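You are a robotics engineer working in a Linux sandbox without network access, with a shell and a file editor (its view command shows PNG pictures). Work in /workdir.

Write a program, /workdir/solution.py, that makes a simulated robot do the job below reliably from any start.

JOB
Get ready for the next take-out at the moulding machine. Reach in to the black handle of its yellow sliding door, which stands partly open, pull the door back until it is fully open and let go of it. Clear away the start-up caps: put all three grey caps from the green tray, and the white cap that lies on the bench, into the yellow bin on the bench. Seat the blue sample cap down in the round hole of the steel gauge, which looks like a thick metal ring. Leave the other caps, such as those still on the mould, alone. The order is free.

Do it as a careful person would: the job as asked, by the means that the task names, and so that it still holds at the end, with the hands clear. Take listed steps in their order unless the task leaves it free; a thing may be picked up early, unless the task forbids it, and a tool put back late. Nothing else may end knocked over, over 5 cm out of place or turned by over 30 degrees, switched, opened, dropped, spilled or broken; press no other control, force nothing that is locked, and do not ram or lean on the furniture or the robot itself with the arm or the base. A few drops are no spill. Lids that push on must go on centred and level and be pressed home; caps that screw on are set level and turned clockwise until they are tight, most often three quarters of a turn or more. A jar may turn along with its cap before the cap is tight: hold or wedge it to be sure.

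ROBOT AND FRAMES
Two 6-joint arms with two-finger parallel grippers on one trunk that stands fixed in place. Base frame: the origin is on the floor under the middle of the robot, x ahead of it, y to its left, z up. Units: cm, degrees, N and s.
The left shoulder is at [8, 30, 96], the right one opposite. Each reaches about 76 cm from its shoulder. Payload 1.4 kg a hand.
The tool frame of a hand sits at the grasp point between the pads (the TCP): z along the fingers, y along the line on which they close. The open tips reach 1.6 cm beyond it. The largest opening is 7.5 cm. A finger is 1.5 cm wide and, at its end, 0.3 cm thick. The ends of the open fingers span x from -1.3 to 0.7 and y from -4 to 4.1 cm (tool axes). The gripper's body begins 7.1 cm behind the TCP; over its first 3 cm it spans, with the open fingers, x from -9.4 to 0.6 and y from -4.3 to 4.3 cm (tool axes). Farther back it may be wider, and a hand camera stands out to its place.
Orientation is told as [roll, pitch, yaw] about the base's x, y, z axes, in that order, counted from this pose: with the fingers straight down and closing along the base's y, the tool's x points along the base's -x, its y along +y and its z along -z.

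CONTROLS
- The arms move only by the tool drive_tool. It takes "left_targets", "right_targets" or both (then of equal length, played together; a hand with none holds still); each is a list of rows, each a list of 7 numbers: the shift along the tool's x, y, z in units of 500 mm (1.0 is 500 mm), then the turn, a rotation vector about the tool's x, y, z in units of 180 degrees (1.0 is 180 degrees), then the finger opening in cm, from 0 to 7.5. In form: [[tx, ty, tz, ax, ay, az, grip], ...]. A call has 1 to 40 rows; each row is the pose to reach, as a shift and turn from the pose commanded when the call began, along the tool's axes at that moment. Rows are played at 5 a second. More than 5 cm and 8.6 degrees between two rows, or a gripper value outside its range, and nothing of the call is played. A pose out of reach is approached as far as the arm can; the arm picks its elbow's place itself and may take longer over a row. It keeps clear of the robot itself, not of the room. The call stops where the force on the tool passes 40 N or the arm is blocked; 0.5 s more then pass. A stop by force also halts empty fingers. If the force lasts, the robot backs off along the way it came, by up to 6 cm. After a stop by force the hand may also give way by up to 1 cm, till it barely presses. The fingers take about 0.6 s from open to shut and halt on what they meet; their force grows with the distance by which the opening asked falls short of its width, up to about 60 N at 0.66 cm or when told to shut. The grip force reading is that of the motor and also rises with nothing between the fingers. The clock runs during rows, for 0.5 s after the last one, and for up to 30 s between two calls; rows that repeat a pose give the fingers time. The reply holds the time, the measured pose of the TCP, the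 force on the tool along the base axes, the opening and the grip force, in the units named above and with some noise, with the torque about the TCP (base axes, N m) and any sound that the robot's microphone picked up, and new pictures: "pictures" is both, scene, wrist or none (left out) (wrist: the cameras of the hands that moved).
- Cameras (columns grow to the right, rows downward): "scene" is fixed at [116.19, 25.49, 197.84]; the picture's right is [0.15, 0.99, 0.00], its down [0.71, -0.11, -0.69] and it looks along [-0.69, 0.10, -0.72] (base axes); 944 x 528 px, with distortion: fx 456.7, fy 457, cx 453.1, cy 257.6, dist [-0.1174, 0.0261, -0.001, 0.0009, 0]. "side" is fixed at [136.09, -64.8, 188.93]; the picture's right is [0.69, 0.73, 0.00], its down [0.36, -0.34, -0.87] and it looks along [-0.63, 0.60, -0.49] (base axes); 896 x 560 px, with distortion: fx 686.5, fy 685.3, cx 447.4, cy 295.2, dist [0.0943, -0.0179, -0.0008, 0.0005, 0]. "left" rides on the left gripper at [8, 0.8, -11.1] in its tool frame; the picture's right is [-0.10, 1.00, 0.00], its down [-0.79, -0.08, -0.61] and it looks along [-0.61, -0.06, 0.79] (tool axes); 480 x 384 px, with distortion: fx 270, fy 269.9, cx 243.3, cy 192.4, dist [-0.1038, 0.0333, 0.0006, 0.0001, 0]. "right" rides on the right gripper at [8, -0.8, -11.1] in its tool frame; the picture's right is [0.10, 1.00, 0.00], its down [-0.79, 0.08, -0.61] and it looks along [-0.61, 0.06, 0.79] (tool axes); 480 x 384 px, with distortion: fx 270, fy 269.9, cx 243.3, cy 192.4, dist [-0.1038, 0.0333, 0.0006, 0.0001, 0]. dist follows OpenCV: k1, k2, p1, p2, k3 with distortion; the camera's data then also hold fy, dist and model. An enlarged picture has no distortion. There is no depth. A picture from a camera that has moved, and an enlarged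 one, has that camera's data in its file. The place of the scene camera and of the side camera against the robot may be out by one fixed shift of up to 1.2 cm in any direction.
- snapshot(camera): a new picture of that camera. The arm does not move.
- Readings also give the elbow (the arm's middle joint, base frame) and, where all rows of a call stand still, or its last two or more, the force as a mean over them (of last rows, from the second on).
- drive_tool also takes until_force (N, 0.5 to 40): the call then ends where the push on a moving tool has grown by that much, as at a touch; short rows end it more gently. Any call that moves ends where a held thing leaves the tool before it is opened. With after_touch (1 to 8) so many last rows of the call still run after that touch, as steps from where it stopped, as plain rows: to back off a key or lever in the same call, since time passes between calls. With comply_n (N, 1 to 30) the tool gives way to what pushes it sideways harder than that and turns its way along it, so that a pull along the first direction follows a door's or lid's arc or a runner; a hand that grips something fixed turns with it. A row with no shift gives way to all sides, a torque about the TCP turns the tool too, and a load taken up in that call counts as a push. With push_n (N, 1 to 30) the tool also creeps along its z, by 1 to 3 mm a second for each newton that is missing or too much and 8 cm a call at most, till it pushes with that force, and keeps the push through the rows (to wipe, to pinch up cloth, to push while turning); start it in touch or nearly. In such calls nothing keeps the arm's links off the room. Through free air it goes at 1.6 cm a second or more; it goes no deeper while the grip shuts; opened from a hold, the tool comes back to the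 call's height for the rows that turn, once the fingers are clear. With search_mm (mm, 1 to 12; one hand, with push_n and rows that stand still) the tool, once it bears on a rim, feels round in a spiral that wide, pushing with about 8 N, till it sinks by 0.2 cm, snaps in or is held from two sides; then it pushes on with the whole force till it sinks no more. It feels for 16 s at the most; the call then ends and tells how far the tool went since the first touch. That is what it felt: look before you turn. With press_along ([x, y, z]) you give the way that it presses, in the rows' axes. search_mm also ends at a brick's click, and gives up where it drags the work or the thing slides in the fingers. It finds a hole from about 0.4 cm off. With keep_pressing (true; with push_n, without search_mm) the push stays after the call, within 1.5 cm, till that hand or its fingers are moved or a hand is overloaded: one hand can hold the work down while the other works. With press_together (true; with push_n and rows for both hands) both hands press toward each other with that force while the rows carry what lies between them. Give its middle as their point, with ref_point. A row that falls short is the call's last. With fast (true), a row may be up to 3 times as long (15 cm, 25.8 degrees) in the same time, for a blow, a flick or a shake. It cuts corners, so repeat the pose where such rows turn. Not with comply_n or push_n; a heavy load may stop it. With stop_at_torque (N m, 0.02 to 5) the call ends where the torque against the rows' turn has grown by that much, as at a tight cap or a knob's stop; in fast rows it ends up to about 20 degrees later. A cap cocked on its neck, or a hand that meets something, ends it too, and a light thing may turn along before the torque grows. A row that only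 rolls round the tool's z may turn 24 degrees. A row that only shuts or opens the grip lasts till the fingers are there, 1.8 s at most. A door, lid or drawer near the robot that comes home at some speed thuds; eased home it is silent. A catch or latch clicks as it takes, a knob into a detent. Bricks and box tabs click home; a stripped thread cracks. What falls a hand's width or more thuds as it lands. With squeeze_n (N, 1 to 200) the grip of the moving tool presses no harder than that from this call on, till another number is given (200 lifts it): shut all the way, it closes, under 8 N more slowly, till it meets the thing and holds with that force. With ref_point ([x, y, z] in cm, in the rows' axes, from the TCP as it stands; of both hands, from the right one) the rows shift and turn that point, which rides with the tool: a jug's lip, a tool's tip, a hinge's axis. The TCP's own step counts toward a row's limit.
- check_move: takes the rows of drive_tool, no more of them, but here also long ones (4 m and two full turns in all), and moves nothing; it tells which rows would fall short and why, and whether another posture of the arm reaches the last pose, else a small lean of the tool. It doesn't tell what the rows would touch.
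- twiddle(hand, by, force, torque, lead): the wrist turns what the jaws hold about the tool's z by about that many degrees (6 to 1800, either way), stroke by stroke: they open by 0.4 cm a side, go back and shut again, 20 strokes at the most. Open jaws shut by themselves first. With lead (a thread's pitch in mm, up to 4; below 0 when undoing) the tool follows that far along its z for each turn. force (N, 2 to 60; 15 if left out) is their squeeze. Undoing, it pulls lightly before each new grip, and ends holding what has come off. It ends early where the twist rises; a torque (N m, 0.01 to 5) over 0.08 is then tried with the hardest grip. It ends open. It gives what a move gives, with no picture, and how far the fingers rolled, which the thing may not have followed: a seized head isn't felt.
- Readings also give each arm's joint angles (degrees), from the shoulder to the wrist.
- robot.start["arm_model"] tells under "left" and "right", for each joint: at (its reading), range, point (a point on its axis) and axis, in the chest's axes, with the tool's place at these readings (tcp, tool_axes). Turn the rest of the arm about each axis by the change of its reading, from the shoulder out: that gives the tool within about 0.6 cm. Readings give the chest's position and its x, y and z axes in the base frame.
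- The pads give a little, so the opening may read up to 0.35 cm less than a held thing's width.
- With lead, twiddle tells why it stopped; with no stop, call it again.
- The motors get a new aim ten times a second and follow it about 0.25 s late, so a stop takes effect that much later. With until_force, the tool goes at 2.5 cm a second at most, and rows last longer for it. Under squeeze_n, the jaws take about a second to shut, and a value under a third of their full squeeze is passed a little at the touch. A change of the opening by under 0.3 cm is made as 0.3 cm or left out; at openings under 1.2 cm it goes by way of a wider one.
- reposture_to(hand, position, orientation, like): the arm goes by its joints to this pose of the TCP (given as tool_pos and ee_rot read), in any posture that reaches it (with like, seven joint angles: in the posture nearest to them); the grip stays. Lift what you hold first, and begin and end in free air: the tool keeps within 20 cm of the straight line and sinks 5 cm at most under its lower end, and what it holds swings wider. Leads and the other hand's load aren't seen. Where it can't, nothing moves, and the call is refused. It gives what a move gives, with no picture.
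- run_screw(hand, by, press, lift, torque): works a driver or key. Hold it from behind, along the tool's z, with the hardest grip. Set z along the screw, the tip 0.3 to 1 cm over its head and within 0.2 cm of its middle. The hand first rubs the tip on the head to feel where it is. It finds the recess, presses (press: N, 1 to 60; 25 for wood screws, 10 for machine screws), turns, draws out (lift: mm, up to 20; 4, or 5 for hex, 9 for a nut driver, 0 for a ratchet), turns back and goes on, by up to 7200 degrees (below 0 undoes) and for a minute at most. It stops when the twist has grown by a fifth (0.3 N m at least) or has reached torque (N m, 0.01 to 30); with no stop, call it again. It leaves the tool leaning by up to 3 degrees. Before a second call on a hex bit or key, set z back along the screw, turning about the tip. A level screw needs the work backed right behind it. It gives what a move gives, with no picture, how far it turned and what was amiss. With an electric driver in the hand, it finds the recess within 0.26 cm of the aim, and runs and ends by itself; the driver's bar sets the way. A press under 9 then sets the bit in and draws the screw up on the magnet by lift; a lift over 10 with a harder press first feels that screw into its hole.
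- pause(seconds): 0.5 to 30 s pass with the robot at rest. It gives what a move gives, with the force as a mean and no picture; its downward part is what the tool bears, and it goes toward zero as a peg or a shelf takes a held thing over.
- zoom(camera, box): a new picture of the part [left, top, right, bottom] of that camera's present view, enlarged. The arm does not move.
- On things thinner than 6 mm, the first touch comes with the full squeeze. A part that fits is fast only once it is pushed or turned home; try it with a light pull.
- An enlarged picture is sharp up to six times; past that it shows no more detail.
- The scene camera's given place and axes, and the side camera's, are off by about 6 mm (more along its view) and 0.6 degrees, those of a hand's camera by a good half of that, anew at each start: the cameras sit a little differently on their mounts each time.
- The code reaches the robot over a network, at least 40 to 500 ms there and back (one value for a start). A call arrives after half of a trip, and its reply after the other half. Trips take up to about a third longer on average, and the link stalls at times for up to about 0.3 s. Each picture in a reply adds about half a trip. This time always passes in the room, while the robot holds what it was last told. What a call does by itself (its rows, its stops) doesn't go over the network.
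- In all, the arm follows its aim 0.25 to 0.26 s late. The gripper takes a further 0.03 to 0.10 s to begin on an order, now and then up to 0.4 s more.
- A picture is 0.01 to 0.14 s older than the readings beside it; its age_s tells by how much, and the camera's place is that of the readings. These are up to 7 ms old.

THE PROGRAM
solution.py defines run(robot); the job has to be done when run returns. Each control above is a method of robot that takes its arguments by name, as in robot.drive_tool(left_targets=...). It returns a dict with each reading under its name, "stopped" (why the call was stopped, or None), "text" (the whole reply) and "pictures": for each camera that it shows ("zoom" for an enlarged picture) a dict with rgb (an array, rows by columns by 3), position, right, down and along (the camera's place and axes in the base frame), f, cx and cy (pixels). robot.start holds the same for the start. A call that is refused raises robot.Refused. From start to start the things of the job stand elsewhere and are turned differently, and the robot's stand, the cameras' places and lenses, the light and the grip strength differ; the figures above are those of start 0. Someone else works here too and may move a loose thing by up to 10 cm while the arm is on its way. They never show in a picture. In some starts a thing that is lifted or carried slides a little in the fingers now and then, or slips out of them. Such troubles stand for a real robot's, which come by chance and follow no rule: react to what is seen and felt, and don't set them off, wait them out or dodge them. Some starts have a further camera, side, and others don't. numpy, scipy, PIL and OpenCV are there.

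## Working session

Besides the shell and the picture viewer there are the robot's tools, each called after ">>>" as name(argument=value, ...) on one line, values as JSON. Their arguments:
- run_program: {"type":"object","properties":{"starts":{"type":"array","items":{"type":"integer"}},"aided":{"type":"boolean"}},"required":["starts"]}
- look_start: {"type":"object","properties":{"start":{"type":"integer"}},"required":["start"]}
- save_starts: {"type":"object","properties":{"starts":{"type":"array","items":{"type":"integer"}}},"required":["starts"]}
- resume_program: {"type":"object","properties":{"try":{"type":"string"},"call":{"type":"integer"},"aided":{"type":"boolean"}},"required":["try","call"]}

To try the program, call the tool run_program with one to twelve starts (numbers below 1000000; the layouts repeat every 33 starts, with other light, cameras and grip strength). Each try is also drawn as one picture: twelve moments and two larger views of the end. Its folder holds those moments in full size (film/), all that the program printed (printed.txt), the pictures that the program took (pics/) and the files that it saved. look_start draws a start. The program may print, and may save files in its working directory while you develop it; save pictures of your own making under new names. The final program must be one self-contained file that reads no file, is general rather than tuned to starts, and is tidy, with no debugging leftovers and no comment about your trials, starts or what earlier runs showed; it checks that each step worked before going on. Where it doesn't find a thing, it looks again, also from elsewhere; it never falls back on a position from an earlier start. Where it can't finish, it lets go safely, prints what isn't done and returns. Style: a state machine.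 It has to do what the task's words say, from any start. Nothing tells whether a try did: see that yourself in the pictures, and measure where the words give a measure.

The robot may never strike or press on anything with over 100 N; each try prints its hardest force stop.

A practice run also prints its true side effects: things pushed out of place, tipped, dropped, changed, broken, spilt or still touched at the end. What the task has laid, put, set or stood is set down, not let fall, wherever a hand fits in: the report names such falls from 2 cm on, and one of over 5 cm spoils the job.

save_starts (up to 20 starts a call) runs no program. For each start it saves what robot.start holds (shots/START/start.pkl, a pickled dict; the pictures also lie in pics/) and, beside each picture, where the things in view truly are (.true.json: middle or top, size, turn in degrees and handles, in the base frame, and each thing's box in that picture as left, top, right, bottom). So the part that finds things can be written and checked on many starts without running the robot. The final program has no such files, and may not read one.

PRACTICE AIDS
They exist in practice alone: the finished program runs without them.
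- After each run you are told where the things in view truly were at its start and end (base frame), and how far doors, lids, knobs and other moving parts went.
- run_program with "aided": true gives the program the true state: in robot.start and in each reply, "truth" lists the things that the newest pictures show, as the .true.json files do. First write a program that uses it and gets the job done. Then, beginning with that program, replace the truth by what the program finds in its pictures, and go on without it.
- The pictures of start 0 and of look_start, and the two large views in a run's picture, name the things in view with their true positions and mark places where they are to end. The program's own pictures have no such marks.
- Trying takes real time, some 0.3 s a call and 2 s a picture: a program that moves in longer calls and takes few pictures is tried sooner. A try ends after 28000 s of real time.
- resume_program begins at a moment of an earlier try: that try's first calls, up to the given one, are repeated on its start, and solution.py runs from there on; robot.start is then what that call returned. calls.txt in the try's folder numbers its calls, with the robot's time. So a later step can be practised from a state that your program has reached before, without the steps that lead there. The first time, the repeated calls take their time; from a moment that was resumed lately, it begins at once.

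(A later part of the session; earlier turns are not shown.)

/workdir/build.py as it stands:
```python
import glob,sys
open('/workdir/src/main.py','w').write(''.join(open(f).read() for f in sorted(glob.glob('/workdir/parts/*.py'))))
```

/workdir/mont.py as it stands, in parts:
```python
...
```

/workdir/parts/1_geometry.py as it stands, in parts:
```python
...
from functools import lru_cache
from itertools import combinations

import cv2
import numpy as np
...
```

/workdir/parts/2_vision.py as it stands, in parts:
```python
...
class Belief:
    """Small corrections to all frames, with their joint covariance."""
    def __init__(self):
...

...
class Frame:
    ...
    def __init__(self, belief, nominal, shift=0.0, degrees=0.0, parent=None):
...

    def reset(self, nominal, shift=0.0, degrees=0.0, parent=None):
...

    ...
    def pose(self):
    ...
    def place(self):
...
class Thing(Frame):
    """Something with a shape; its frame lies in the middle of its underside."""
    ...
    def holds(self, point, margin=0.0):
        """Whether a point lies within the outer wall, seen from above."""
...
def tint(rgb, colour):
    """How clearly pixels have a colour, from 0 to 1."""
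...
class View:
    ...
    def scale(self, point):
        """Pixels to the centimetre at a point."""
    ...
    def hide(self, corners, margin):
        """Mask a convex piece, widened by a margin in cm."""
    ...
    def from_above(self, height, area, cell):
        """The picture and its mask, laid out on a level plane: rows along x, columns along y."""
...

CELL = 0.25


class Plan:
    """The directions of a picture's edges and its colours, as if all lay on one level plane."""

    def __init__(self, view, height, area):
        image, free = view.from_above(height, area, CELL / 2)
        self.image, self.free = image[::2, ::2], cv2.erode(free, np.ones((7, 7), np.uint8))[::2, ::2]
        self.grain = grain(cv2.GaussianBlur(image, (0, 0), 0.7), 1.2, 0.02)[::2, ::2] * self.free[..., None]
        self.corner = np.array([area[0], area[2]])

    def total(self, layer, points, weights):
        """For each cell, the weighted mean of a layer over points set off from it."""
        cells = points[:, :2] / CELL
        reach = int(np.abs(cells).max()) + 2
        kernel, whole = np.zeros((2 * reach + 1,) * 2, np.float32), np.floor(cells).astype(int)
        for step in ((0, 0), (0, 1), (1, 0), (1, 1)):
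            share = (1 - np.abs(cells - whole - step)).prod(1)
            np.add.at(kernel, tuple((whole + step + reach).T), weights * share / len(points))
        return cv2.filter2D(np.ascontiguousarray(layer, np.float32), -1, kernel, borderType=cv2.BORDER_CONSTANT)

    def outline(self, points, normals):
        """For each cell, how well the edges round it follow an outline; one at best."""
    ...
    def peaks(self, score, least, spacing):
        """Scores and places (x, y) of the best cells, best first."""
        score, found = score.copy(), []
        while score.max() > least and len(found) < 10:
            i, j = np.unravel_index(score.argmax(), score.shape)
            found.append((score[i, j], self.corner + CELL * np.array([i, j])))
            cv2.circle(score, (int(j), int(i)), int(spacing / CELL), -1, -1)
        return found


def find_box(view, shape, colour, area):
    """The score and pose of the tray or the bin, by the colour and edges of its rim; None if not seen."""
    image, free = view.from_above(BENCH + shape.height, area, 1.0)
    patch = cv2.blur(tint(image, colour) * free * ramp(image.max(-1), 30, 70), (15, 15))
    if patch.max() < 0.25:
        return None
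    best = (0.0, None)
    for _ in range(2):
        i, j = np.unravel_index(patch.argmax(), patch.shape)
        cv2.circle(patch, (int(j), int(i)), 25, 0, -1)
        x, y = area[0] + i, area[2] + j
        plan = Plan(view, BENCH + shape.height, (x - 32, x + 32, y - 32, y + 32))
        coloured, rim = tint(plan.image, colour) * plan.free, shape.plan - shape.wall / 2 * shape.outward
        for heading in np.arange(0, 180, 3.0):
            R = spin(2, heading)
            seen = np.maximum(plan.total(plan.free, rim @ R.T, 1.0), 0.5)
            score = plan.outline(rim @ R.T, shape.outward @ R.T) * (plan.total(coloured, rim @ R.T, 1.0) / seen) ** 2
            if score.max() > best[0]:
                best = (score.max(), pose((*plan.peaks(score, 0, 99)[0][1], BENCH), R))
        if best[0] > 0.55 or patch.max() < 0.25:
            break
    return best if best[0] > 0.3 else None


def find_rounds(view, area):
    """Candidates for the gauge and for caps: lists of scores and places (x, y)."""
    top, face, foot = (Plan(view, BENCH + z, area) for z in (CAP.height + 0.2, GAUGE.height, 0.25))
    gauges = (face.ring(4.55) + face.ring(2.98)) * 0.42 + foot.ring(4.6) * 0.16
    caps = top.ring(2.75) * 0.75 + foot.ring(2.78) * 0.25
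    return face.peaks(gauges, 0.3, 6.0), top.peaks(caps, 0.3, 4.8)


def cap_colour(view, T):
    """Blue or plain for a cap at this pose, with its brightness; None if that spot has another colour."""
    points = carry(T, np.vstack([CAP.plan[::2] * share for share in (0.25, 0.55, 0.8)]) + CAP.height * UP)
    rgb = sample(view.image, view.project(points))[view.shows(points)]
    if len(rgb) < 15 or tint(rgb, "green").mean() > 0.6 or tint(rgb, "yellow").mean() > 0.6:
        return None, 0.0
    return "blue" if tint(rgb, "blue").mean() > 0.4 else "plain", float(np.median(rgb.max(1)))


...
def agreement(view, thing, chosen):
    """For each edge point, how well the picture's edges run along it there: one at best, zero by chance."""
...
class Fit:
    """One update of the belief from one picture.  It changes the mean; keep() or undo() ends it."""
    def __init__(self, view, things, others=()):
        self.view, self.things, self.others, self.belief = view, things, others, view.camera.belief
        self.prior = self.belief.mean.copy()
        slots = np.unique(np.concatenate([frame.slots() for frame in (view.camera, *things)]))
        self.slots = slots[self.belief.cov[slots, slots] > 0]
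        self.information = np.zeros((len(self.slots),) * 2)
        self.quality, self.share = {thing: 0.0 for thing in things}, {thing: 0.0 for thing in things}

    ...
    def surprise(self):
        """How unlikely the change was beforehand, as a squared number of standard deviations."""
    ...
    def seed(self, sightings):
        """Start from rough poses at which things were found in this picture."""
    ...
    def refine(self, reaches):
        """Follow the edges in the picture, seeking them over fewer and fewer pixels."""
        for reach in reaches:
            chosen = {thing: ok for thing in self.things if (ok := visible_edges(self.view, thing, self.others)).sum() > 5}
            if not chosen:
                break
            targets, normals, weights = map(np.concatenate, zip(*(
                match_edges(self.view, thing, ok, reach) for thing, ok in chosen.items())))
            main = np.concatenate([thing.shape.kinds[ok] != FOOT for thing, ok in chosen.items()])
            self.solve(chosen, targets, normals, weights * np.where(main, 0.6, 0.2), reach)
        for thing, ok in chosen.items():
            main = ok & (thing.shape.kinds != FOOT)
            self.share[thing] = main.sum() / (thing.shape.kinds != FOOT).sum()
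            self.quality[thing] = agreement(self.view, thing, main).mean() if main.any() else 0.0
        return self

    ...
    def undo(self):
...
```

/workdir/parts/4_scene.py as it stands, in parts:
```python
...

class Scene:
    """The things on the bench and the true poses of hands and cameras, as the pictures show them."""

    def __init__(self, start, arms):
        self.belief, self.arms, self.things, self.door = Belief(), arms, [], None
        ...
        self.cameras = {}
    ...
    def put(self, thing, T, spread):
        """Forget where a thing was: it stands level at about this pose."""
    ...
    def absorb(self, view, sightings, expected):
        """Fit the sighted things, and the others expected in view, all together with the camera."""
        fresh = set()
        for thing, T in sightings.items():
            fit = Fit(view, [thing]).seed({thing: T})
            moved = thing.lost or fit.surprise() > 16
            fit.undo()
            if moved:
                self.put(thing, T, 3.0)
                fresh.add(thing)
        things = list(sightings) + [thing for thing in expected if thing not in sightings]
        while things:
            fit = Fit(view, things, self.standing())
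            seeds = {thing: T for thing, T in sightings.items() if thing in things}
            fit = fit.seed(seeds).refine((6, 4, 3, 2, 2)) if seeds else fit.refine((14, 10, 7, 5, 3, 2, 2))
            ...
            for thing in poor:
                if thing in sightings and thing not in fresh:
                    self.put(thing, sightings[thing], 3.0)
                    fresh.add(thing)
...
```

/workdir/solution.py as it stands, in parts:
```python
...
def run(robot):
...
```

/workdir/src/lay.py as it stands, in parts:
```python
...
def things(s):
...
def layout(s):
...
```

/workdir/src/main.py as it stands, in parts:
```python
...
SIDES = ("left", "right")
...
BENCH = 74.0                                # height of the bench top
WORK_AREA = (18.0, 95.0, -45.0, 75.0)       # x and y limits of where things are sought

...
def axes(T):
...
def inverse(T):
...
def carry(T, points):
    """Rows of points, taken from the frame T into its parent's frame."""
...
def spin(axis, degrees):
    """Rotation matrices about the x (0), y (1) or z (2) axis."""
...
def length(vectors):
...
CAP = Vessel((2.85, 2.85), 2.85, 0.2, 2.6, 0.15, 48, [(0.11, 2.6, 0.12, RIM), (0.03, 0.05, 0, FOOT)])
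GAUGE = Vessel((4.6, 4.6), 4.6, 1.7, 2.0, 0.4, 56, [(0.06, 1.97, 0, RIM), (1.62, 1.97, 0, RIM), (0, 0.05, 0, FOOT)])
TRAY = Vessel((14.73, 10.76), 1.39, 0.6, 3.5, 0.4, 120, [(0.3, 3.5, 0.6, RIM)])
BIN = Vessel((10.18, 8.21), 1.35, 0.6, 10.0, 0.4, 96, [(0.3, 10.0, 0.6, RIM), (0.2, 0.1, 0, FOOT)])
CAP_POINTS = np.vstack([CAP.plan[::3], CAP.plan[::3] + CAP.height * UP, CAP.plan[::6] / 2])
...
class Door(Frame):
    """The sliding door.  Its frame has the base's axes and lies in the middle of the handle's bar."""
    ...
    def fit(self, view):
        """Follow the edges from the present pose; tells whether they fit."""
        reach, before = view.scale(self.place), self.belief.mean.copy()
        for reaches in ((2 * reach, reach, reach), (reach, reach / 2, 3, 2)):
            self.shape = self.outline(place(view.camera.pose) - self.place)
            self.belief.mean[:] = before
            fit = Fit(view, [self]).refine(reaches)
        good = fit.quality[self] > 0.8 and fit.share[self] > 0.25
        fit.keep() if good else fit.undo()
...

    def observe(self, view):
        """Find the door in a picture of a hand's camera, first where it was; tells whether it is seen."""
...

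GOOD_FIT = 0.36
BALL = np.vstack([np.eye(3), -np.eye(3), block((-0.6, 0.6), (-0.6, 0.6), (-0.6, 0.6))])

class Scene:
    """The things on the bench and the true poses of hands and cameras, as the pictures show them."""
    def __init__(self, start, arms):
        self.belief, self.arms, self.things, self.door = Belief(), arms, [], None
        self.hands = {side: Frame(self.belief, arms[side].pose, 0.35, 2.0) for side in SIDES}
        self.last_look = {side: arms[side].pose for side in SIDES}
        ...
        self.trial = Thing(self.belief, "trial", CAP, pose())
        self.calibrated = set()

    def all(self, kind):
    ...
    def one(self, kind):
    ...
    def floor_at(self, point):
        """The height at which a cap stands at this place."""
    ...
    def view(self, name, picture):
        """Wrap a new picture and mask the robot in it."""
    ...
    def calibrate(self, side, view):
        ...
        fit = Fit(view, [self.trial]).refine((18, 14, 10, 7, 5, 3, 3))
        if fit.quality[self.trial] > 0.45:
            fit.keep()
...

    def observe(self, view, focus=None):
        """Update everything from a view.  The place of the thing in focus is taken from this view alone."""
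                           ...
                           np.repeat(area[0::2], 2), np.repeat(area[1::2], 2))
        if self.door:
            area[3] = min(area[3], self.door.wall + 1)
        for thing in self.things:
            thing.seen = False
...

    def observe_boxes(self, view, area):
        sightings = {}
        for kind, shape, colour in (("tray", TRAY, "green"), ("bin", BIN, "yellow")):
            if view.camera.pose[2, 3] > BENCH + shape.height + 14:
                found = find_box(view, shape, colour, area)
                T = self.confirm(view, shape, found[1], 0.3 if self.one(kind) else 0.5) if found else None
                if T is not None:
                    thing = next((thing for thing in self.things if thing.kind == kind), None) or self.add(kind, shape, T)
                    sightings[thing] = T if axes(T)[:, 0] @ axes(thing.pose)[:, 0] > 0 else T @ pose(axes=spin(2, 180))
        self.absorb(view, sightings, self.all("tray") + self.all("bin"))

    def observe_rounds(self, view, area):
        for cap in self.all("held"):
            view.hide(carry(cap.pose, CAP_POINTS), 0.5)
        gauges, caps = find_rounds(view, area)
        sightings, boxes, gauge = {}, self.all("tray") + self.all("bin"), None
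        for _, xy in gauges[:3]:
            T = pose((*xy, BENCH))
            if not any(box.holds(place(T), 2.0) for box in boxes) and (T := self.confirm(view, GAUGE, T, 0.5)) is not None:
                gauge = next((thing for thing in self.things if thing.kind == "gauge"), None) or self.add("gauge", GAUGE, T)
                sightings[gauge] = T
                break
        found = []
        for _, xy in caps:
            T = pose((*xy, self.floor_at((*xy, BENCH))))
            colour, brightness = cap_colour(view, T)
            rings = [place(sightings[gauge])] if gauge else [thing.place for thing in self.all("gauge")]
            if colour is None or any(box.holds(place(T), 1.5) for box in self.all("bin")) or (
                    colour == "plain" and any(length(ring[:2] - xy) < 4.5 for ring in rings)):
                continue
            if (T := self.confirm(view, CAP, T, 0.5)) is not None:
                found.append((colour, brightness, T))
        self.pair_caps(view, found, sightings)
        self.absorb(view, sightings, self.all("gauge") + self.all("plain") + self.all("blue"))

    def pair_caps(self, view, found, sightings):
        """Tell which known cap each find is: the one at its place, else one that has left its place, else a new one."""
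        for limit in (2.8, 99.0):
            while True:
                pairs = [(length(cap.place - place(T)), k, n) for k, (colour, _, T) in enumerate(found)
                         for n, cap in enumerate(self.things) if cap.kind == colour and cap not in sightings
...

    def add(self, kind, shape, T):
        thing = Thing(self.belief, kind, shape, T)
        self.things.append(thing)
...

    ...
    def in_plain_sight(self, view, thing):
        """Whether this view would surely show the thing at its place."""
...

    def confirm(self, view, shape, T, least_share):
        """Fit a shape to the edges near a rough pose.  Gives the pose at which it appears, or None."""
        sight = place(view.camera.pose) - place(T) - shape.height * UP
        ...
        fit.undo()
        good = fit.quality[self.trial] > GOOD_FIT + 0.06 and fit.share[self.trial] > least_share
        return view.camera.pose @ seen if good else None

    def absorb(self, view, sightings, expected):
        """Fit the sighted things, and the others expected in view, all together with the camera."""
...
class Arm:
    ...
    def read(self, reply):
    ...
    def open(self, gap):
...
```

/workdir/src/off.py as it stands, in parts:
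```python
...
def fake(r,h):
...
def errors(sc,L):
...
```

```bash
cd /workdir && python3 - <<'E'
p='parts/3_door.py';s=open(p).read()
s=s.replace('''        reach, before = view.scale(self.place), self.belief.mean.copy()
        for reaches in ((2 * reach, reach, reach), (reach, reach / 2, 3, 2)):
            self.shape = self.outline(place(view.camera.pose) - self.place)
            self.belief.mean[:] = before
            fit = Fit(view, [self]).refine(reaches)
        good = fit.quality[self] > 0.8 and''','''        fit, reach = Fit(view, [self]), view.scale(self.place)
        for reaches in ((2 * reach, 2 * reach, reach), (reach, reach / 2, 3, 2)):
            self.shape = self.outline(place(view.camera.pose) - self.place)
            fit.refine(reaches)
        good = fit.quality[self] > 0.68 and''')
open(p,'w').write(s)

p='parts/4_scene.py';s=open(p).read()
s=s.replace("GOOD_FIT = 0.36\n","GOOD_FIT, SURE_FIT = 0.58, 0.7          # enough to follow a thing, and enough to believe in a new one\n")
s=s.replace('''        self.belief, self.arms, self.things, self.door = Belief(), arms, [], None
''','''        self.belief, self.arms, self.things = Belief(), arms, []
        self.door = Door(self.belief)
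''')
s=s.replace("fit.quality[self.trial] > 0.45:","fit.quality[self.trial] > 0.65:")
s=s.replace('''        if self.door:
            area[3] = min(area[3], self.door.wall + 1)
''','''        area[3] = min(area[3], self.door.wall - 2)
''')
a=s.index("    def observe_boxes");b=s.index("    def add(self")
s=s[:a]+'''    def observe_boxes(self, view, area):
        sightings = {}
        for kind, shape, colour in (("tray", TRAY, "green"), ("bin", BIN, "yellow")):
            if view.camera.pose[2, 3] > BENCH + shape.height + 14 and (T := find_box(view, shape, colour, area)) is not None:
                self.claim(view, kind, self.confirm(view, shape, T), sightings)
        self.absorb(view, sightings, self.all("tray") + self.all("bin"))

    def claim(self, view, kind, find, sightings):
        """Take a find for the only thing of its kind, unless that plainly stands elsewhere."""
        if find:
            T, sure = find
            thing = next((thing for thing in self.things if thing.kind == kind), None)
            if thing is None and sure:
                thing = self.add(kind, T)
            if thing and length(thing.place - place(T)) < (3.5 if not sure else 99 if thing.lost else 15):
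                flipped = axes(T)[:, 0] @ axes(thing.pose)[:, 0] < 0
                sightings[thing] = T @ pose(axes=spin(2, 180 * flipped))

    def observe_rounds(self, view, area):
        for cap in self.all("held"):
            view.hide(carry(cap.pose, CAP_POINTS), 0.5)
        gauges, caps = find_rounds(view, area)
        sightings, finds, binned = {}, [], []
        for xy in gauges[:3]:
            if not sightings and not any(box.holds((*xy, 0), 2.0) for box in self.all("tray") + self.all("bin")):
                self.claim(view, "gauge", self.confirm(view, GAUGE, pose((*xy, BENCH))), sightings)
        rings = [place(T)[:2] for T in sightings.values()] or [gauge.place[:2] for gauge in self.all("gauge")]
        for xy in caps:
            T = pose((*xy, self.floor_at((*xy, 0))))
            colour = cap_colour(view, T)
            if colour is None or (colour == "plain" and any(length(ring - xy) < 4.5 for ring in rings)):
                continue
            if find := self.confirm(view, CAP, T):
                in_bin = colour == "plain" and any(box.holds(place(T)) for box in self.all("bin"))
                (binned if in_bin else finds).append((colour, *find))
        self.pair_caps(view, finds, sightings)
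        self.absorb(view, sightings, self.all("gauge") + self.all("plain") + self.all("blue"))
        self.note_binned([place(T) for _, T, _ in binned])

    def pair_caps(self, view, finds, sightings):
        """Tell which known cap each find is: the one at its place, else one that has left its place, else a new one."""
        for limit in (2.8, 99.0):
            while pairs := [(gap, k, n) for k, (colour, T, sure) in enumerate(finds) for n, cap in enumerate(self.things)
                            if cap.kind == colour and cap not in sightings and (gap := length(cap.place - place(T))) < limit
                            and (limit < 3 or sure and (cap.lost or gap < 15 and self.in_plain_sight(view, cap)))]:
                _, k, n = min(pairs)
                sightings[self.things[n]] = finds.pop(k)[1]
        for colour, T, sure in finds:
            if sure:
                sightings[self.add(colour, T)] = T

    def note_binned(self, places):
        """Move the caps known to be in the bin to where caps are seen there."""
        caps = self.all("binned")
        self.most_in_bin = max(self.most_in_bin, len(places))
        while places and caps:
            _, k, n = min((length(cap.place - at), k, n) for k, at in enumerate(places) for n, cap in enumerate(caps))
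            self.leave_in_bin(caps.pop(n), places.pop(k))
        for at in places:
            self.leave_in_bin(self.add("binned", pose(at)), at)

    def leave_in_bin(self, cap, at):
        box = self.one("bin")
        cap.kind, cap.lost = "binned", False
        cap.reset(inverse(box.pose) @ pose(at), parent=box)

'''+s[b:]
s=s.replace('''    def add(self, kind, shape, T):
        thing = Thing(self.belief, kind, shape, T)''','''    def add(self, kind, T):
        thing = Thing(self.belief, kind, {"tray": TRAY, "bin": BIN, "gauge": GAUGE}.get(kind, CAP), T)''')
s=s.replace('''    def confirm(self, view, shape, T, least_share):
        """Fit a shape to the edges near a rough pose.  Gives the pose at which it appears, or None."""''','''    def confirm(self, view, shape, T):
        """Fit a shape to the edges near a rough pose: the pose at which it appears and whether that is sure, or None."""''')
s=s.replace('''        good = fit.quality[self.trial] > GOOD_FIT + 0.06 and fit.share[self.trial] > least_share
        return view.camera.pose @ seen if good else None''','''        quality, share = fit.quality[self.trial], fit.share[self.trial] / (1.0 if shape.round else 0.7)
        if quality < GOOD_FIT or share < 0.45:
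            return None
        return view.camera.pose @ seen, quality > SURE_FIT and share > 0.7''')
s=s.replace("        self.calibrated = set()\n","        self.calibrated, self.most_in_bin = set(), 0\n")
open(p,'w').write(s)

p='parts/2_vision.py';s=open(p).read()
s=s.replace('''"""Scores and places (x, y) of the best cells, best first."""''','''"""Places (x, y) of the best cells, best first."""''')
s=s.replace("found.append((score[i, j], self.corner + CELL * np.array([i, j])))","found.append(self.corner + CELL * np.array([i, j]))")
s=s.replace('"""The score and pose of the tray or the bin,','"""The rough pose of the tray or the bin,')
s=s.replace("plan.peaks(score, 0, 99)[0][1]","plan.peaks(score, 0, 99)[0]")
s=s.replace("return best if best[0] > 0.3 else None","return best[1] if best[0] > 0.3 else None")
s=s.replace("lists of scores and places (x, y)","lists of places (x, y)")
s=s.replace("face.peaks(gauges, 0.3, 6.0), top.peaks(caps, 0.3, 4.8)","face.peaks(gauges, 0.45, 6.0), top.peaks(caps, 0.42, 4.8)")
s=s.replace('''"""Blue or plain for a cap at this pose, with its brightness; None if that spot has another colour."""''','''"""Blue or plain for a cap at this pose; None if that spot has another colour."""''')
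s=s.replace('''        return None, 0.0
    return "blue" if tint(rgb, "blue").mean() > 0.4 else "plain", float(np.median(rgb.max(1)))''','''        return None
    return "blue" if tint(rgb, "blue").mean() > 0.4 else "plain"''')
open(p,'w').write(s)
p='parts/1_geometry.py';s=open(p).read()
s=s.replace("WORK_AREA = (18.0, 95.0, -45.0, 75.0) ","WORK_AREA = (22.0, 88.0, -40.0, 72.0) ")
open(p,'w').write(s)
E
python3 build.py
cat > /tmp/p1.py <<'E'
import sys;sys.path.insert(0,'/workdir/src')
from off import *
import main
C=main.Scene.confirm;F=main.Fit.refine;Q=[];last=[None]
def ref(s,r):
    F(s,r);last[0]=s;return s
main.Fit.refine=ref
def conf(s,v,shape,T):
    last[0]=None;r=C(s,v,shape,T)
    if not shape.round and last[0]: Q.append('%s %.2f %.2f'%('T' if shape is TRAY else 'B',last[0].quality[s.trial],last[0].share[s.trial]))
    return r
main.Scene.confirm=conf
for s in range(int(sys.argv[1]),33,2):
    st=pickle.load(open(f'/workdir/shots/{s}/start.pkl','rb'));arms={h:fake(st,h) for h in SIDES};sc=Scene(st,arms);L=layout(s)
    sc.door.reset(pose(L['handle']));t=time.time();Q.clear();o=[]
    for cam in('scene','side','left','right'):
        sc.observe(sc.view(cam,st['pictures'][cam]))
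        if cam=='scene':o=errors(sc,L)[0]
    e=errors(sc,L);print(s,o,'->',e[0],e[1],round(e[2],2),round(time.time()-t),Q)
E
export OMP_NUM_THREADS=1 OPENBLAS_NUM_THREADS=1; python3 /tmp/p1.py 0 >/tmp/o0 2>&1 & python3 /tmp/p1.py 1 > /tmp/o1 2>&1; wait; sort -n /tmp/o0 /tmp/o1
```

```text
0 ['MISS plain', 'MISS plain'] -> [] [ 0.36  0.  ] 0.29 12 ['T 0.94 1.00', 'B 0.96 1.00', 'T 0.92 0.78', 'B 0.95 0.89', 'T 0.96 0.51']
1 ['MISS gauge'] -> ['MISS bin', 'FALSE bin [64.72 -9.08]'] [ 0.6  -0.16] 0.42 12 ['T 0.96 1.00', 'B 0.95 1.00', 'T 0.90 1.00', 'B 0.96 0.93', 'T 0.97 0.50', 'B 0.95 0.43']
2 ['MISS gauge'] -> [] [ 0.19 -0.08] 0.24 12 ['T 0.93 1.00', 'B 0.96 1.00', 'T 0.92 1.00', 'B 0.96 1.00', 'T 0.95 0.43']
3 ['MISS tray', 'MISS plain'] -> [] [ 0.41  0.12] 0.3 12 ['T 0.94 0.48', 'B 0.90 0.59', 'T 0.92 0.81', 'B 0.97 1.00', 'T 0.96 0.60']
4 [] -> [] [ 0.12 -0.43] 1.04 12 ['T 0.95 1.00', 'B 0.96 1.00', 'T 0.92 1.00', 'B 0.97 1.00']
5 ['MISS blue', 'MISS plain'] -> ['MISS blue'] [-0.12  0.07] 0.3 11 ['T 0.83 0.93', 'B 0.94 1.00', 'T 0.96 1.00', 'B 0.95 1.00', 'T 0.97 0.58']
6 [] -> [] [-0.49  0.06] 0.4 12 ['T 0.96 1.00', 'B 0.95 1.00', 'T 0.89 0.89', 'B 0.96 1.00', 'T 0.96 0.51']
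7 ['MISS plain', 'MISS plain'] -> [] [-0.17 -0.03] 0.42 12 ['T 0.94 0.82', 'B 0.96 1.00', 'T 0.90 0.59', 'B 0.96 1.00', 'T 0.96 0.47']
8 ['MISS plain', 'MISS plain'] -> [] [-0.02 -0.29] 2.03 12 ['T 0.88 0.93', 'B 0.95 1.00', 'T 0.95 0.81', 'B 0.96 1.00', 'T 0.95 0.41', 'T 0.46 0.53']
9 ['MISS blue'] -> ['MISS blue'] [-0.4  -0.21] 0.33 13 ['T 0.96 1.00', 'B 0.96 1.00', 'T 0.90 0.97', 'B 0.96 1.00']
10 ['MISS gauge', 'MISS plain', 'MISS plain', 'MISS plain', 'MISS plain'] -> [] [ 0.17  0.19] 0.3 12 ['T 0.92 0.93', 'B 0.94 1.00', 'T 0.88 0.68', 'B 0.96 0.96', 'T 0.96 0.41']
11 ['MISS blue', 'MISS plain', 'MISS plain', 'MISS plain'] -> ['MISS blue'] [ 0.05 -0.12] 0.41 12 ['T 0.96 0.78', 'B 0.95 1.00', 'T 0.90 0.82', 'B 0.96 1.00', 'T 0.95 0.42']
12 [] -> [] [-0.17 -0.01] 0.28 13 ['T 0.95 1.00', 'B 0.94 1.00', 'T 0.92 1.00', 'B 0.95 0.83']
13 ['MISS blue'] -> ['MISS blue'] [ 0.24 -0.57] 0.61 10 ['T 0.91 1.00', 'B 0.96 0.95', 'T 0.88 1.00', 'B 0.95 1.00', 'T 0.95 0.57', 'B 0.93 0.45']
14 ['MISS plain'] -> [] [ 0.39  0.22] 0.26 12 ['T 0.95 0.88', 'B 0.96 1.00', 'T 0.94 0.92', 'B 0.96 0.79', 'T 0.94 0.57']
15 ['MISS blue', 'MISS plain', 'MISS plain', 'MISS plain'] -> [] [ 0.13  0.07] 0.29 11 ['T 0.93 0.78', 'B 0.92 1.00', 'T 0.94 0.78', 'B 0.96 1.00', 'T 0.97 0.48']
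16 ['MISS gauge', 'MISS blue'] -> ['MISS blue'] [ 0.1  -0.02] 0.2 11 ['T 0.96 0.93', 'B 0.95 1.00', 'T 0.94 0.81', 'B 0.96 0.89', 'T 0.96 0.57']
17 [] -> [] [ 0.19  0.05] 0.61 11 ['T 0.94 1.00', 'B 0.96 1.00', 'T 0.96 1.00', 'B 0.96 1.00']
18 ['MISS blue', 'MISS plain', 'MISS plain'] -> [] [ 0.59 -0.37] 0.44 12 ['T 0.90 0.83', 'B 0.96 1.00', 'T 0.94 0.80', 'B 0.95 1.00', 'T 0.90 0.50']
19 ['MISS plain', 'MISS plain', 'MISS plain'] -> ['FALSE plain [ 33.11 -32.88]'] [-0.01  0.52] 1.25 11 ['T 0.94 0.80', 'B 0.95 1.00', 'T 0.94 0.84', 'B 0.95 1.00', 'T 0.87 0.48']
20 ['MISS blue', 'FALSE blue [ 46.14  47.69]'] -> [] [ 0.34 -0.29] 0.46 12 ['T 0.91 0.96', 'B 0.95 1.00', 'T 0.94 0.80', 'B 0.96 1.00', 'T 0.96 0.63']
21 ['MISS plain'] -> [] [ 0.29  0.29] 0.41 11 ['T 0.92 0.88', 'B 0.95 1.00', 'T 0.95 1.00', 'B 0.95 1.00', 'T 0.96 0.63']
22 ['MISS blue', 'MISS plain', 'MISS plain'] -> [] [ 0.27  0.01] 0.6 12 ['T 0.94 1.00', 'B 0.95 1.00', 'T 0.90 1.00', 'B 0.96 1.00']
23 ['MISS tray', 'MISS plain', 'MISS plain'] -> [] [-0.15 -0.31] 2.08 13 ['B 0.83 0.69', 'T 0.95 0.90', 'B 0.97 1.00', 'T 0.96 0.53']
24 [] -> [] [ 0.26 -0.45] 0.36 12 ['T 0.92 0.83', 'B 0.96 1.00', 'T 0.86 0.91', 'B 0.95 1.00', 'T 0.94 0.43']
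25 ['MISS gauge', 'MISS blue', 'MISS plain'] -> ['MISS blue'] [ 0.36 -0.57] 0.47 12 ['T 0.90 1.00', 'B 0.95 1.00', 'T 0.90 1.00', 'B 0.96 1.00']
26 ['MISS blue', 'MISS plain', 'MISS plain', 'MISS plain'] -> ['MISS blue'] [ 0.52 -0.06] 0.26 12 ['T 0.90 0.82', 'B 0.95 1.00', 'T 0.93 0.82', 'B 0.95 1.00', 'T 0.97 0.53']
27 ['MISS tray', 'FALSE tray [ 41.25  23.42]', 'MISS gauge', 'FALSE gauge [ 43.07  42.5 ]', 'MISS blue', 'MISS plain', 'MISS plain', 'MISS plain'] -> ['MISS blue', 'MISS plain', 'MISS plain'] [ 0.07 -0.42] 0.42 12 ['T 0.86 0.92', 'B 0.93 1.00', 'T 0.90 0.88', 'B 0.96 0.80', 'T 0.97 0.45']
28 ['MISS blue', 'MISS plain', 'MISS plain', 'MISS plain', 'MISS plain'] -> ['FALSE plain [ 24.72  54.75]'] [ 0.09 -0.23] 0.36 12 ['T 0.90 1.00', 'B 0.95 1.00', 'T 0.95 1.00', 'B 0.96 1.00']
29 [] -> [] [-0.61  0.28] 0.26 11 ['T 0.94 1.00', 'B 0.96 1.00', 'T 0.93 0.78', 'B 0.95 1.00', 'B 0.94 0.78']
30 ['MISS plain'] -> [] [-0.11 -0.01] 0.23 12 ['T 0.96 1.00', 'B 0.95 1.00', 'T 0.92 0.88', 'B 0.97 0.88']
31 [] -> [] [-0.28  0.13] 0.28 13 ['T 0.95 0.83', 'B 0.95 1.00', 'B 0.95 0.77', 'B 0.80 0.46']
32 [] -> [] [-0.1  -0.22] 0.34 14 ['T 0.94 0.97', 'B 0.95 1.00', 'T 0.84 0.80', 'B 0.96 1.00', 'T 0.95 0.50']
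```

```bash
cd /workdir && cat > /tmp/p2.py <<'E'
import sys;sys.path.insert(0,'/workdir/src')
from off import *
import cProfile,pstats
def go():
  for s in (8,23):
    st=pickle.load(open(f'/workdir/shots/{s}/start.pkl','rb'));arms={h:fake(st,h) for h in SIDES};sc=Scene(st,arms);L=layout(s)
    sc.door.reset(pose(L['handle']));print(L)
    for cam in('scene','side','left','right'):
        sc.observe(sc.view(cam,st['pictures'][cam]));print(cam,[(t.kind,np.round(t.place[:2],1).tolist(),int(t.seen)) for t in sc.things])
cProfile.run('go()','/tmp/prof');pstats.Stats('/tmp/prof').sort_stats('tottime').print_stats(9)
E
OMP_NUM_THREADS=1 python3 /tmp/p2.py | cut -c1-260
```

```text
{'handle': [49.2, 65.3, 122.2], 'tray': [52.0, 28.4], 'bin': [60.7, 4.9, 19.0], 'gauge': [54.0, 47.4], 'grey': [[42.0, 33.9], [48.5, 34.2], [42.2, 27.4]], 'white': [32.3, 5.0], 'blue': [39.8, 51.3]}
scene [('tray', [52.5, 27.6], 1), ('bin', [61.0, 4.7], 1), ('gauge', [54.4, 46.6], 1), ('plain', [33.0, 4.4], 1), ('blue', [40.5, 50.3], 1), ('plain', [42.5, 27.0], 1)]
side [('tray', [52.6, 28.2], 1), ('bin', [61.3, 5.0], 1), ('gauge', [54.6, 47.1], 1), ('plain', [33.2, 5.0], 1), ('blue', [40.7, 50.9], 1), ('plain', [42.8, 27.5], 1), ('plain', [49.1, 34.0], 1), ('plain', [42.7, 33.8], 1)]
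left [('tray', [52.1, 28.3], 1), ('bin', [60.7, 5.1], 1), ('gauge', [53.9, 47.2], 1), ('plain', [32.7, 5.1], 0), ('blue', [39.1, 49.1], 1), ('plain', [42.2, 27.4], 1), ('plain', [48.5, 34.1], 1), ('plain', [42.1, 33.8], 1)]
right [('tray', [52.1, 28.3], 0), ('bin', [60.7, 5.1], 0), ('gauge', [53.9, 47.2], 0), ('plain', [32.7, 5.1], 0), ('blue', [39.1, 49.1], 0), ('plain', [42.2, 27.4], 0), ('plain', [48.5, 34.1], 0), ('plain', [42.1, 33.8], 0)]
{'handle': [49.2, 65.3, 122.2], 'tray': [48.5, 32.0], 'bin': [60.1, 4.5, -81.0], 'gauge': [50.5, 51.0], 'grey': [[38.5, 37.5], [45.0, 37.8], [38.7, 31.0]], 'white': [42.8, 3.8], 'blue': [38.6, 54.3]}
scene [('bin', [58.8, 3.4], 1), ('gauge', [48.9, 50.1], 1), ('blue', [37.0, 53.4], 1), ('plain', [41.6, 3.0], 1), ('plain', [37.5, 36.6], 1)]
side [('bin', [60.1, 4.6], 1), ('gauge', [50.3, 51.0], 1), ('blue', [38.4, 54.2], 1), ('plain', [42.9, 4.0], 1), ('plain', [38.8, 37.5], 1), ('tray', [48.4, 31.9], 1)]
left [('bin', [60.0, 4.5], 1), ('gauge', [50.3, 50.8], 1), ('blue', [37.8, 52.0], 1), ('plain', [42.9, 3.9], 1), ('plain', [38.7, 37.5], 1), ('tray', [48.4, 31.9], 1), ('plain', [38.7, 31.0], 1), ('plain', [44.7, 37.8], 1)]
right [('bin', [60.0, 4.5], 0), ('gauge', [50.3, 50.8], 0), ('blue', [37.8, 52.0], 0), ('plain', [42.9, 3.9], 0), ('plain', [38.7, 37.5], 0), ('tray', [48.4, 31.9], 0), ('plain', [38.7, 31.0], 0), ('plain', [44.7, 37.8], 0)]
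Sun Dec 27 06:00:01 2026    /tmp/prof

         1735471 function calls (1730028 primitive calls) in 26.034 seconds

   Ordered by: internal time
   List reduced from 406 to 9 due to restriction <9>

   ncalls  tottime  percall  cumtime  percall filename:lineno(function)
     5820   18.970    0.003   18.970    0.003 {filter2D}
    51484    1.017    0.000    1.017    0.000 {method 'reduce' of 'numpy.ufunc' objects}
     9269    0.922    0.000    1.754    0.000 /workdir/src/main.py:355(project)
     5820    0.594    0.000   20.354    0.003 /workdir/src/main.py:402(total)
       51    0.354    0.007    1.372    0.027 /workdir/src/main.py:334(grain)
    27553    0.317    0.000    0.376    0.000 /workdir/src/main.py:47(carry)
     5820    0.311    0.000    0.311    0.000 {built-in method numpy.ascontiguousarray}
     6704    0.269    0.000    0.269    0.000 {remap}
    23280    0.255    0.000    0.255    0.000 {method 'at' of 'numpy.ufunc' objects}
```

```bash
cd /workdir && python3 - <<'E'
p='parts/2_vision.py';s=open(p).read()
s=s.replace('''CELL = 0.25


class Plan''','''class Plan''')
s=s.replace('''    def __init__(self, view, height, area):
        image, free = view.from_above(height, area, CELL / 2)
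        self.image, self.free = image[::2, ::2], cv2.erode(free, np.ones((7, 7), np.uint8))[::2, ::2]''','''    def __init__(self, view, height, area, cell):
        image, free = view.from_above(height, area, cell / 2)
        self.image, self.free = image[::2, ::2], cv2.erode(free, np.ones((5, 5), np.uint8))[::2, ::2]''')
s=s.replace("self.corner = np.array([area[0], area[2]])","self.corner, self.cell = np.array([area[0], area[2]]), cell")
s=s.replace("points[:, :2] / CELL","points[:, :2] / self.cell").replace("self.corner + CELL *","self.corner + self.cell *").replace("int(spacing / CELL)","int(spacing / self.cell)")
s=s.replace("len(found) < 10","len(found) < 20")
s=s.replace("(x - 32, x + 32, y - 32, y + 32))","(x - 32, x + 32, y - 32, y + 32), 0.5)")
s=s.replace("Plan(view, BENCH + z, area) for","Plan(view, BENCH + z, area, 0.25) for")
s=s.replace("top.peaks(caps, 0.42, 4.8)","top.peaks(caps, 0.42, 1.2)")
s=s.replace('''        self.quality, self.share = {thing: 0.0 for thing in things}, {thing: 0.0 for thing in things}''','''        self.quality, self.footing, self.share = (dict.fromkeys(things, 0.0) for _ in range(3))''')
s=s.replace('''            self.quality[thing] = agreement(self.view, thing, main).mean() if main.any() else 0.0
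''','''            self.quality[thing], self.footing[thing] = (
                agreement(self.view, thing, part).mean() if part.any() else 0.0 for part in (main, ok & ~main))
''')
open(p,'w').write(s)

p='parts/4_scene.py';s=open(p).read()
s=s.replace('''

class Scene:''','''

class Find(NamedTuple):
    """Where a shape appears in a picture, whether that is sure, and how well it fits."""
    pose: np.ndarray
    sure: bool
    score: float


class Scene:''')
a=s.index("    def claim(");b=s.index("    def note_binned")
s=s[:a]+'''    def claim(self, kind, find, sightings):
        """Take a find for the only thing of its kind, unless that plainly stands elsewhere."""
        thing = next((thing for thing in self.things if thing.kind == kind), None)
        if find and find.sure and not thing:
            thing = self.add(kind, find.pose)
        if find and thing and length(thing.place - place(find.pose)) < (3.5 if not find.sure else 99 if thing.lost else 15):
            flipped = axes(find.pose)[:, 0] @ axes(thing.pose)[:, 0] < 0
            sightings[thing] = find._replace(pose=find.pose @ pose(axes=spin(2, 180 * flipped)))

    def observe_rounds(self, view, area):
        for cap in self.all("held"):
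            view.hide(carry(cap.pose, CAP_POINTS), 0.5)
        gauges, caps = find_rounds(view, area)
        sightings, finds, binned, taken = {}, [], [], []
        for xy in gauges[:3]:
            if not sightings and not any(box.holds((*xy, 0), 2.0) for box in self.all("tray") + self.all("bin")):
                self.claim("gauge", self.confirm(view, GAUGE, pose((*xy, BENCH))), sightings)
        rings = [place(find.pose) for find in sightings.values()] or [gauge.place for gauge in self.all("gauge")]
        caps = [self.confirm(view, CAP, pose((*xy, self.floor_at((*xy, 0))))) for xy in caps]
        for find in sorted(filter(None, caps), key=lambda find: -find.score):
            at, colour = place(find.pose), cap_colour(view, find.pose)
            if colour and all(length(at - other) > 4.8 for other in taken + rings * (colour == "plain")):
                taken.append(at)
                if colour == "plain" and any(box.holds(at) for box in self.all("bin")):
                    binned.append(at)
                else:
                    finds.append((colour, find))
        self.pair_caps(view, finds, sightings)
        self.absorb(view, sightings, self.all("gauge") + self.all("plain") + self.all("blue"))
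        self.note_binned(binned)

    def pair_caps(self, view, finds, sightings):
        """Tell which known cap each find is: the one at its place, else one that has left its place, else a new one."""
        for limit in (2.8, 99.0):
            while pairs := [(gap, k, n) for k, (colour, find) in enumerate(finds) for n, cap in enumerate(self.things)
                            if cap.kind == colour and cap not in sightings
                            and (gap := length(cap.place - place(find.pose))) < limit
                            and (limit < 3 or find.sure and (cap.lost or gap < 15 and self.in_plain_sight(view, cap)))]:
                _, k, n = min(pairs)
                sightings[self.things[n]] = finds.pop(k)[1]
        for colour, find in finds:
            if find.sure:
                sightings[self.add(colour, find.pose)] = find

'''+s[b:]
s=s.replace("self.claim(view, kind, self.confirm(view, shape, T), sightings)","self.claim(kind, self.confirm(view, shape, T), sightings)")
s=s.replace(''': the pose at which it appears and whether that is sure, or None."""''','''; None if it does not fit."""''')
s=s.replace("return view.camera.pose @ seen, quality > SURE_FIT and share > 0.7","return Find(view.camera.pose @ seen, quality > SURE_FIT and share > 0.7, quality + 0.5 * fit.footing[self.trial])")
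a=s.index("        fresh = set()");b=s.index("        things = list(sightings)")
s=s[:a]+'''        fresh = set()
        for thing, find in list(sightings.items()):
            fit = Fit(view, [thing]).seed({thing: find.pose})
            moved = fit.surprise() > 16
            fit.undo()
            if thing.lost or moved and find.sure:
                self.put(thing, find.pose, 3.0)
                fresh.add(thing)
            elif moved:
                del sightings[thing]
'''+s[b:]
s=s.replace("seeds = {thing: T for thing, T in sightings.items() if thing in things}","seeds = {thing: find.pose for thing, find in sightings.items() if thing in things}")
s=s.replace('''                if thing in sightings and thing not in fresh:
                    self.put(thing, sightings[thing], 3.0)''','''                if thing in sightings and sightings[thing].sure and thing not in fresh:
                    self.put(thing, sightings[thing].pose, 3.0)''')
open(p,'w').write(s)
p='parts/1_geometry.py';s=open(p).read()
s=s.replace("from itertools import combinations\n","from itertools import combinations\nfrom typing import NamedTuple\n")
open(p,'w').write(s)
E
python3 build.py; sed -i 's/,round(time.time()-t),Q)/,round(time.time()-t))/; s/print(s,o,.->.,/print(s,/' /tmp/p1.py
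export OMP_NUM_THREADS=1 OPENBLAS_NUM_THREADS=1; python3 /tmp/p1.py 0 >/tmp/o0 2>&1 & python3 /tmp/p1.py 1 > /tmp/o1 2>&1; wait; sort -n /tmp/o0 /tmp/o1
```

```text
0 [] [ 0.35  0.  ] 0.29 6
1 [] [ 0.19 -0.05] 0.28 6
2 [] [ 0.76 -0.31] 1.77 6
3 [] [ 0.41  0.12] 0.3 6
4 [] [ 0.08 -0.51] 0.87 6
5 ['MISS blue'] [-0.11  0.08] 0.31 6
6 [] [-0.5   0.05] 0.39 6
7 [] [-0.17 -0.03] 0.43 6
8 [] [ 0.14 -0.14] 0.34 7
9 ['MISS blue'] [-0.45 -0.33] 0.34 6
10 [] [ 0.16  0.18] 0.3 6
11 ['MISS blue'] [ 0.05 -0.12] 0.41 6
12 [] [-0.17  0.01] 0.28 7
13 ['MISS blue'] [ 0.23 -0.07] 0.57 5
14 [] [ 0.39  0.22] 0.26 6
15 [] [ 0.29  0.21] 0.27 6
16 ['MISS blue'] [ 0.09 -0.01] 0.2 6
17 [] [ 0.22  0.03] 0.62 6
18 [] [ 0.6  -0.36] 0.43 6
19 ['FALSE plain [ 33.11 -32.88]'] [-0.02  0.52] 1.25 6
20 [] [ 0.3  -0.26] 0.46 6
21 [] [ 0.28  0.29] 0.39 6
22 [] [ 0.37  0.17] 0.59 6
23 [] [-0.08 -0.03] 0.27 7
24 [] [ 0.27 -0.45] 0.36 6
25 ['MISS blue'] [ 0.37 -0.57] 0.48 6
26 ['MISS blue'] [ 0.52 -0.06] 0.27 6
27 ['MISS blue', 'MISS plain', 'MISS plain'] [ 0.07 -0.42] 0.41 6
28 ['FALSE plain [ 24.7   54.77]'] [ 0.1  -0.22] 0.36 6
29 [] [-0.61  0.28] 0.26 6
30 [] [-0.1  -0.01] 0.27 6
31 [] [-0.28  0.13] 0.28 6
32 [] [-0.08 -0.22] 0.34 7
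```

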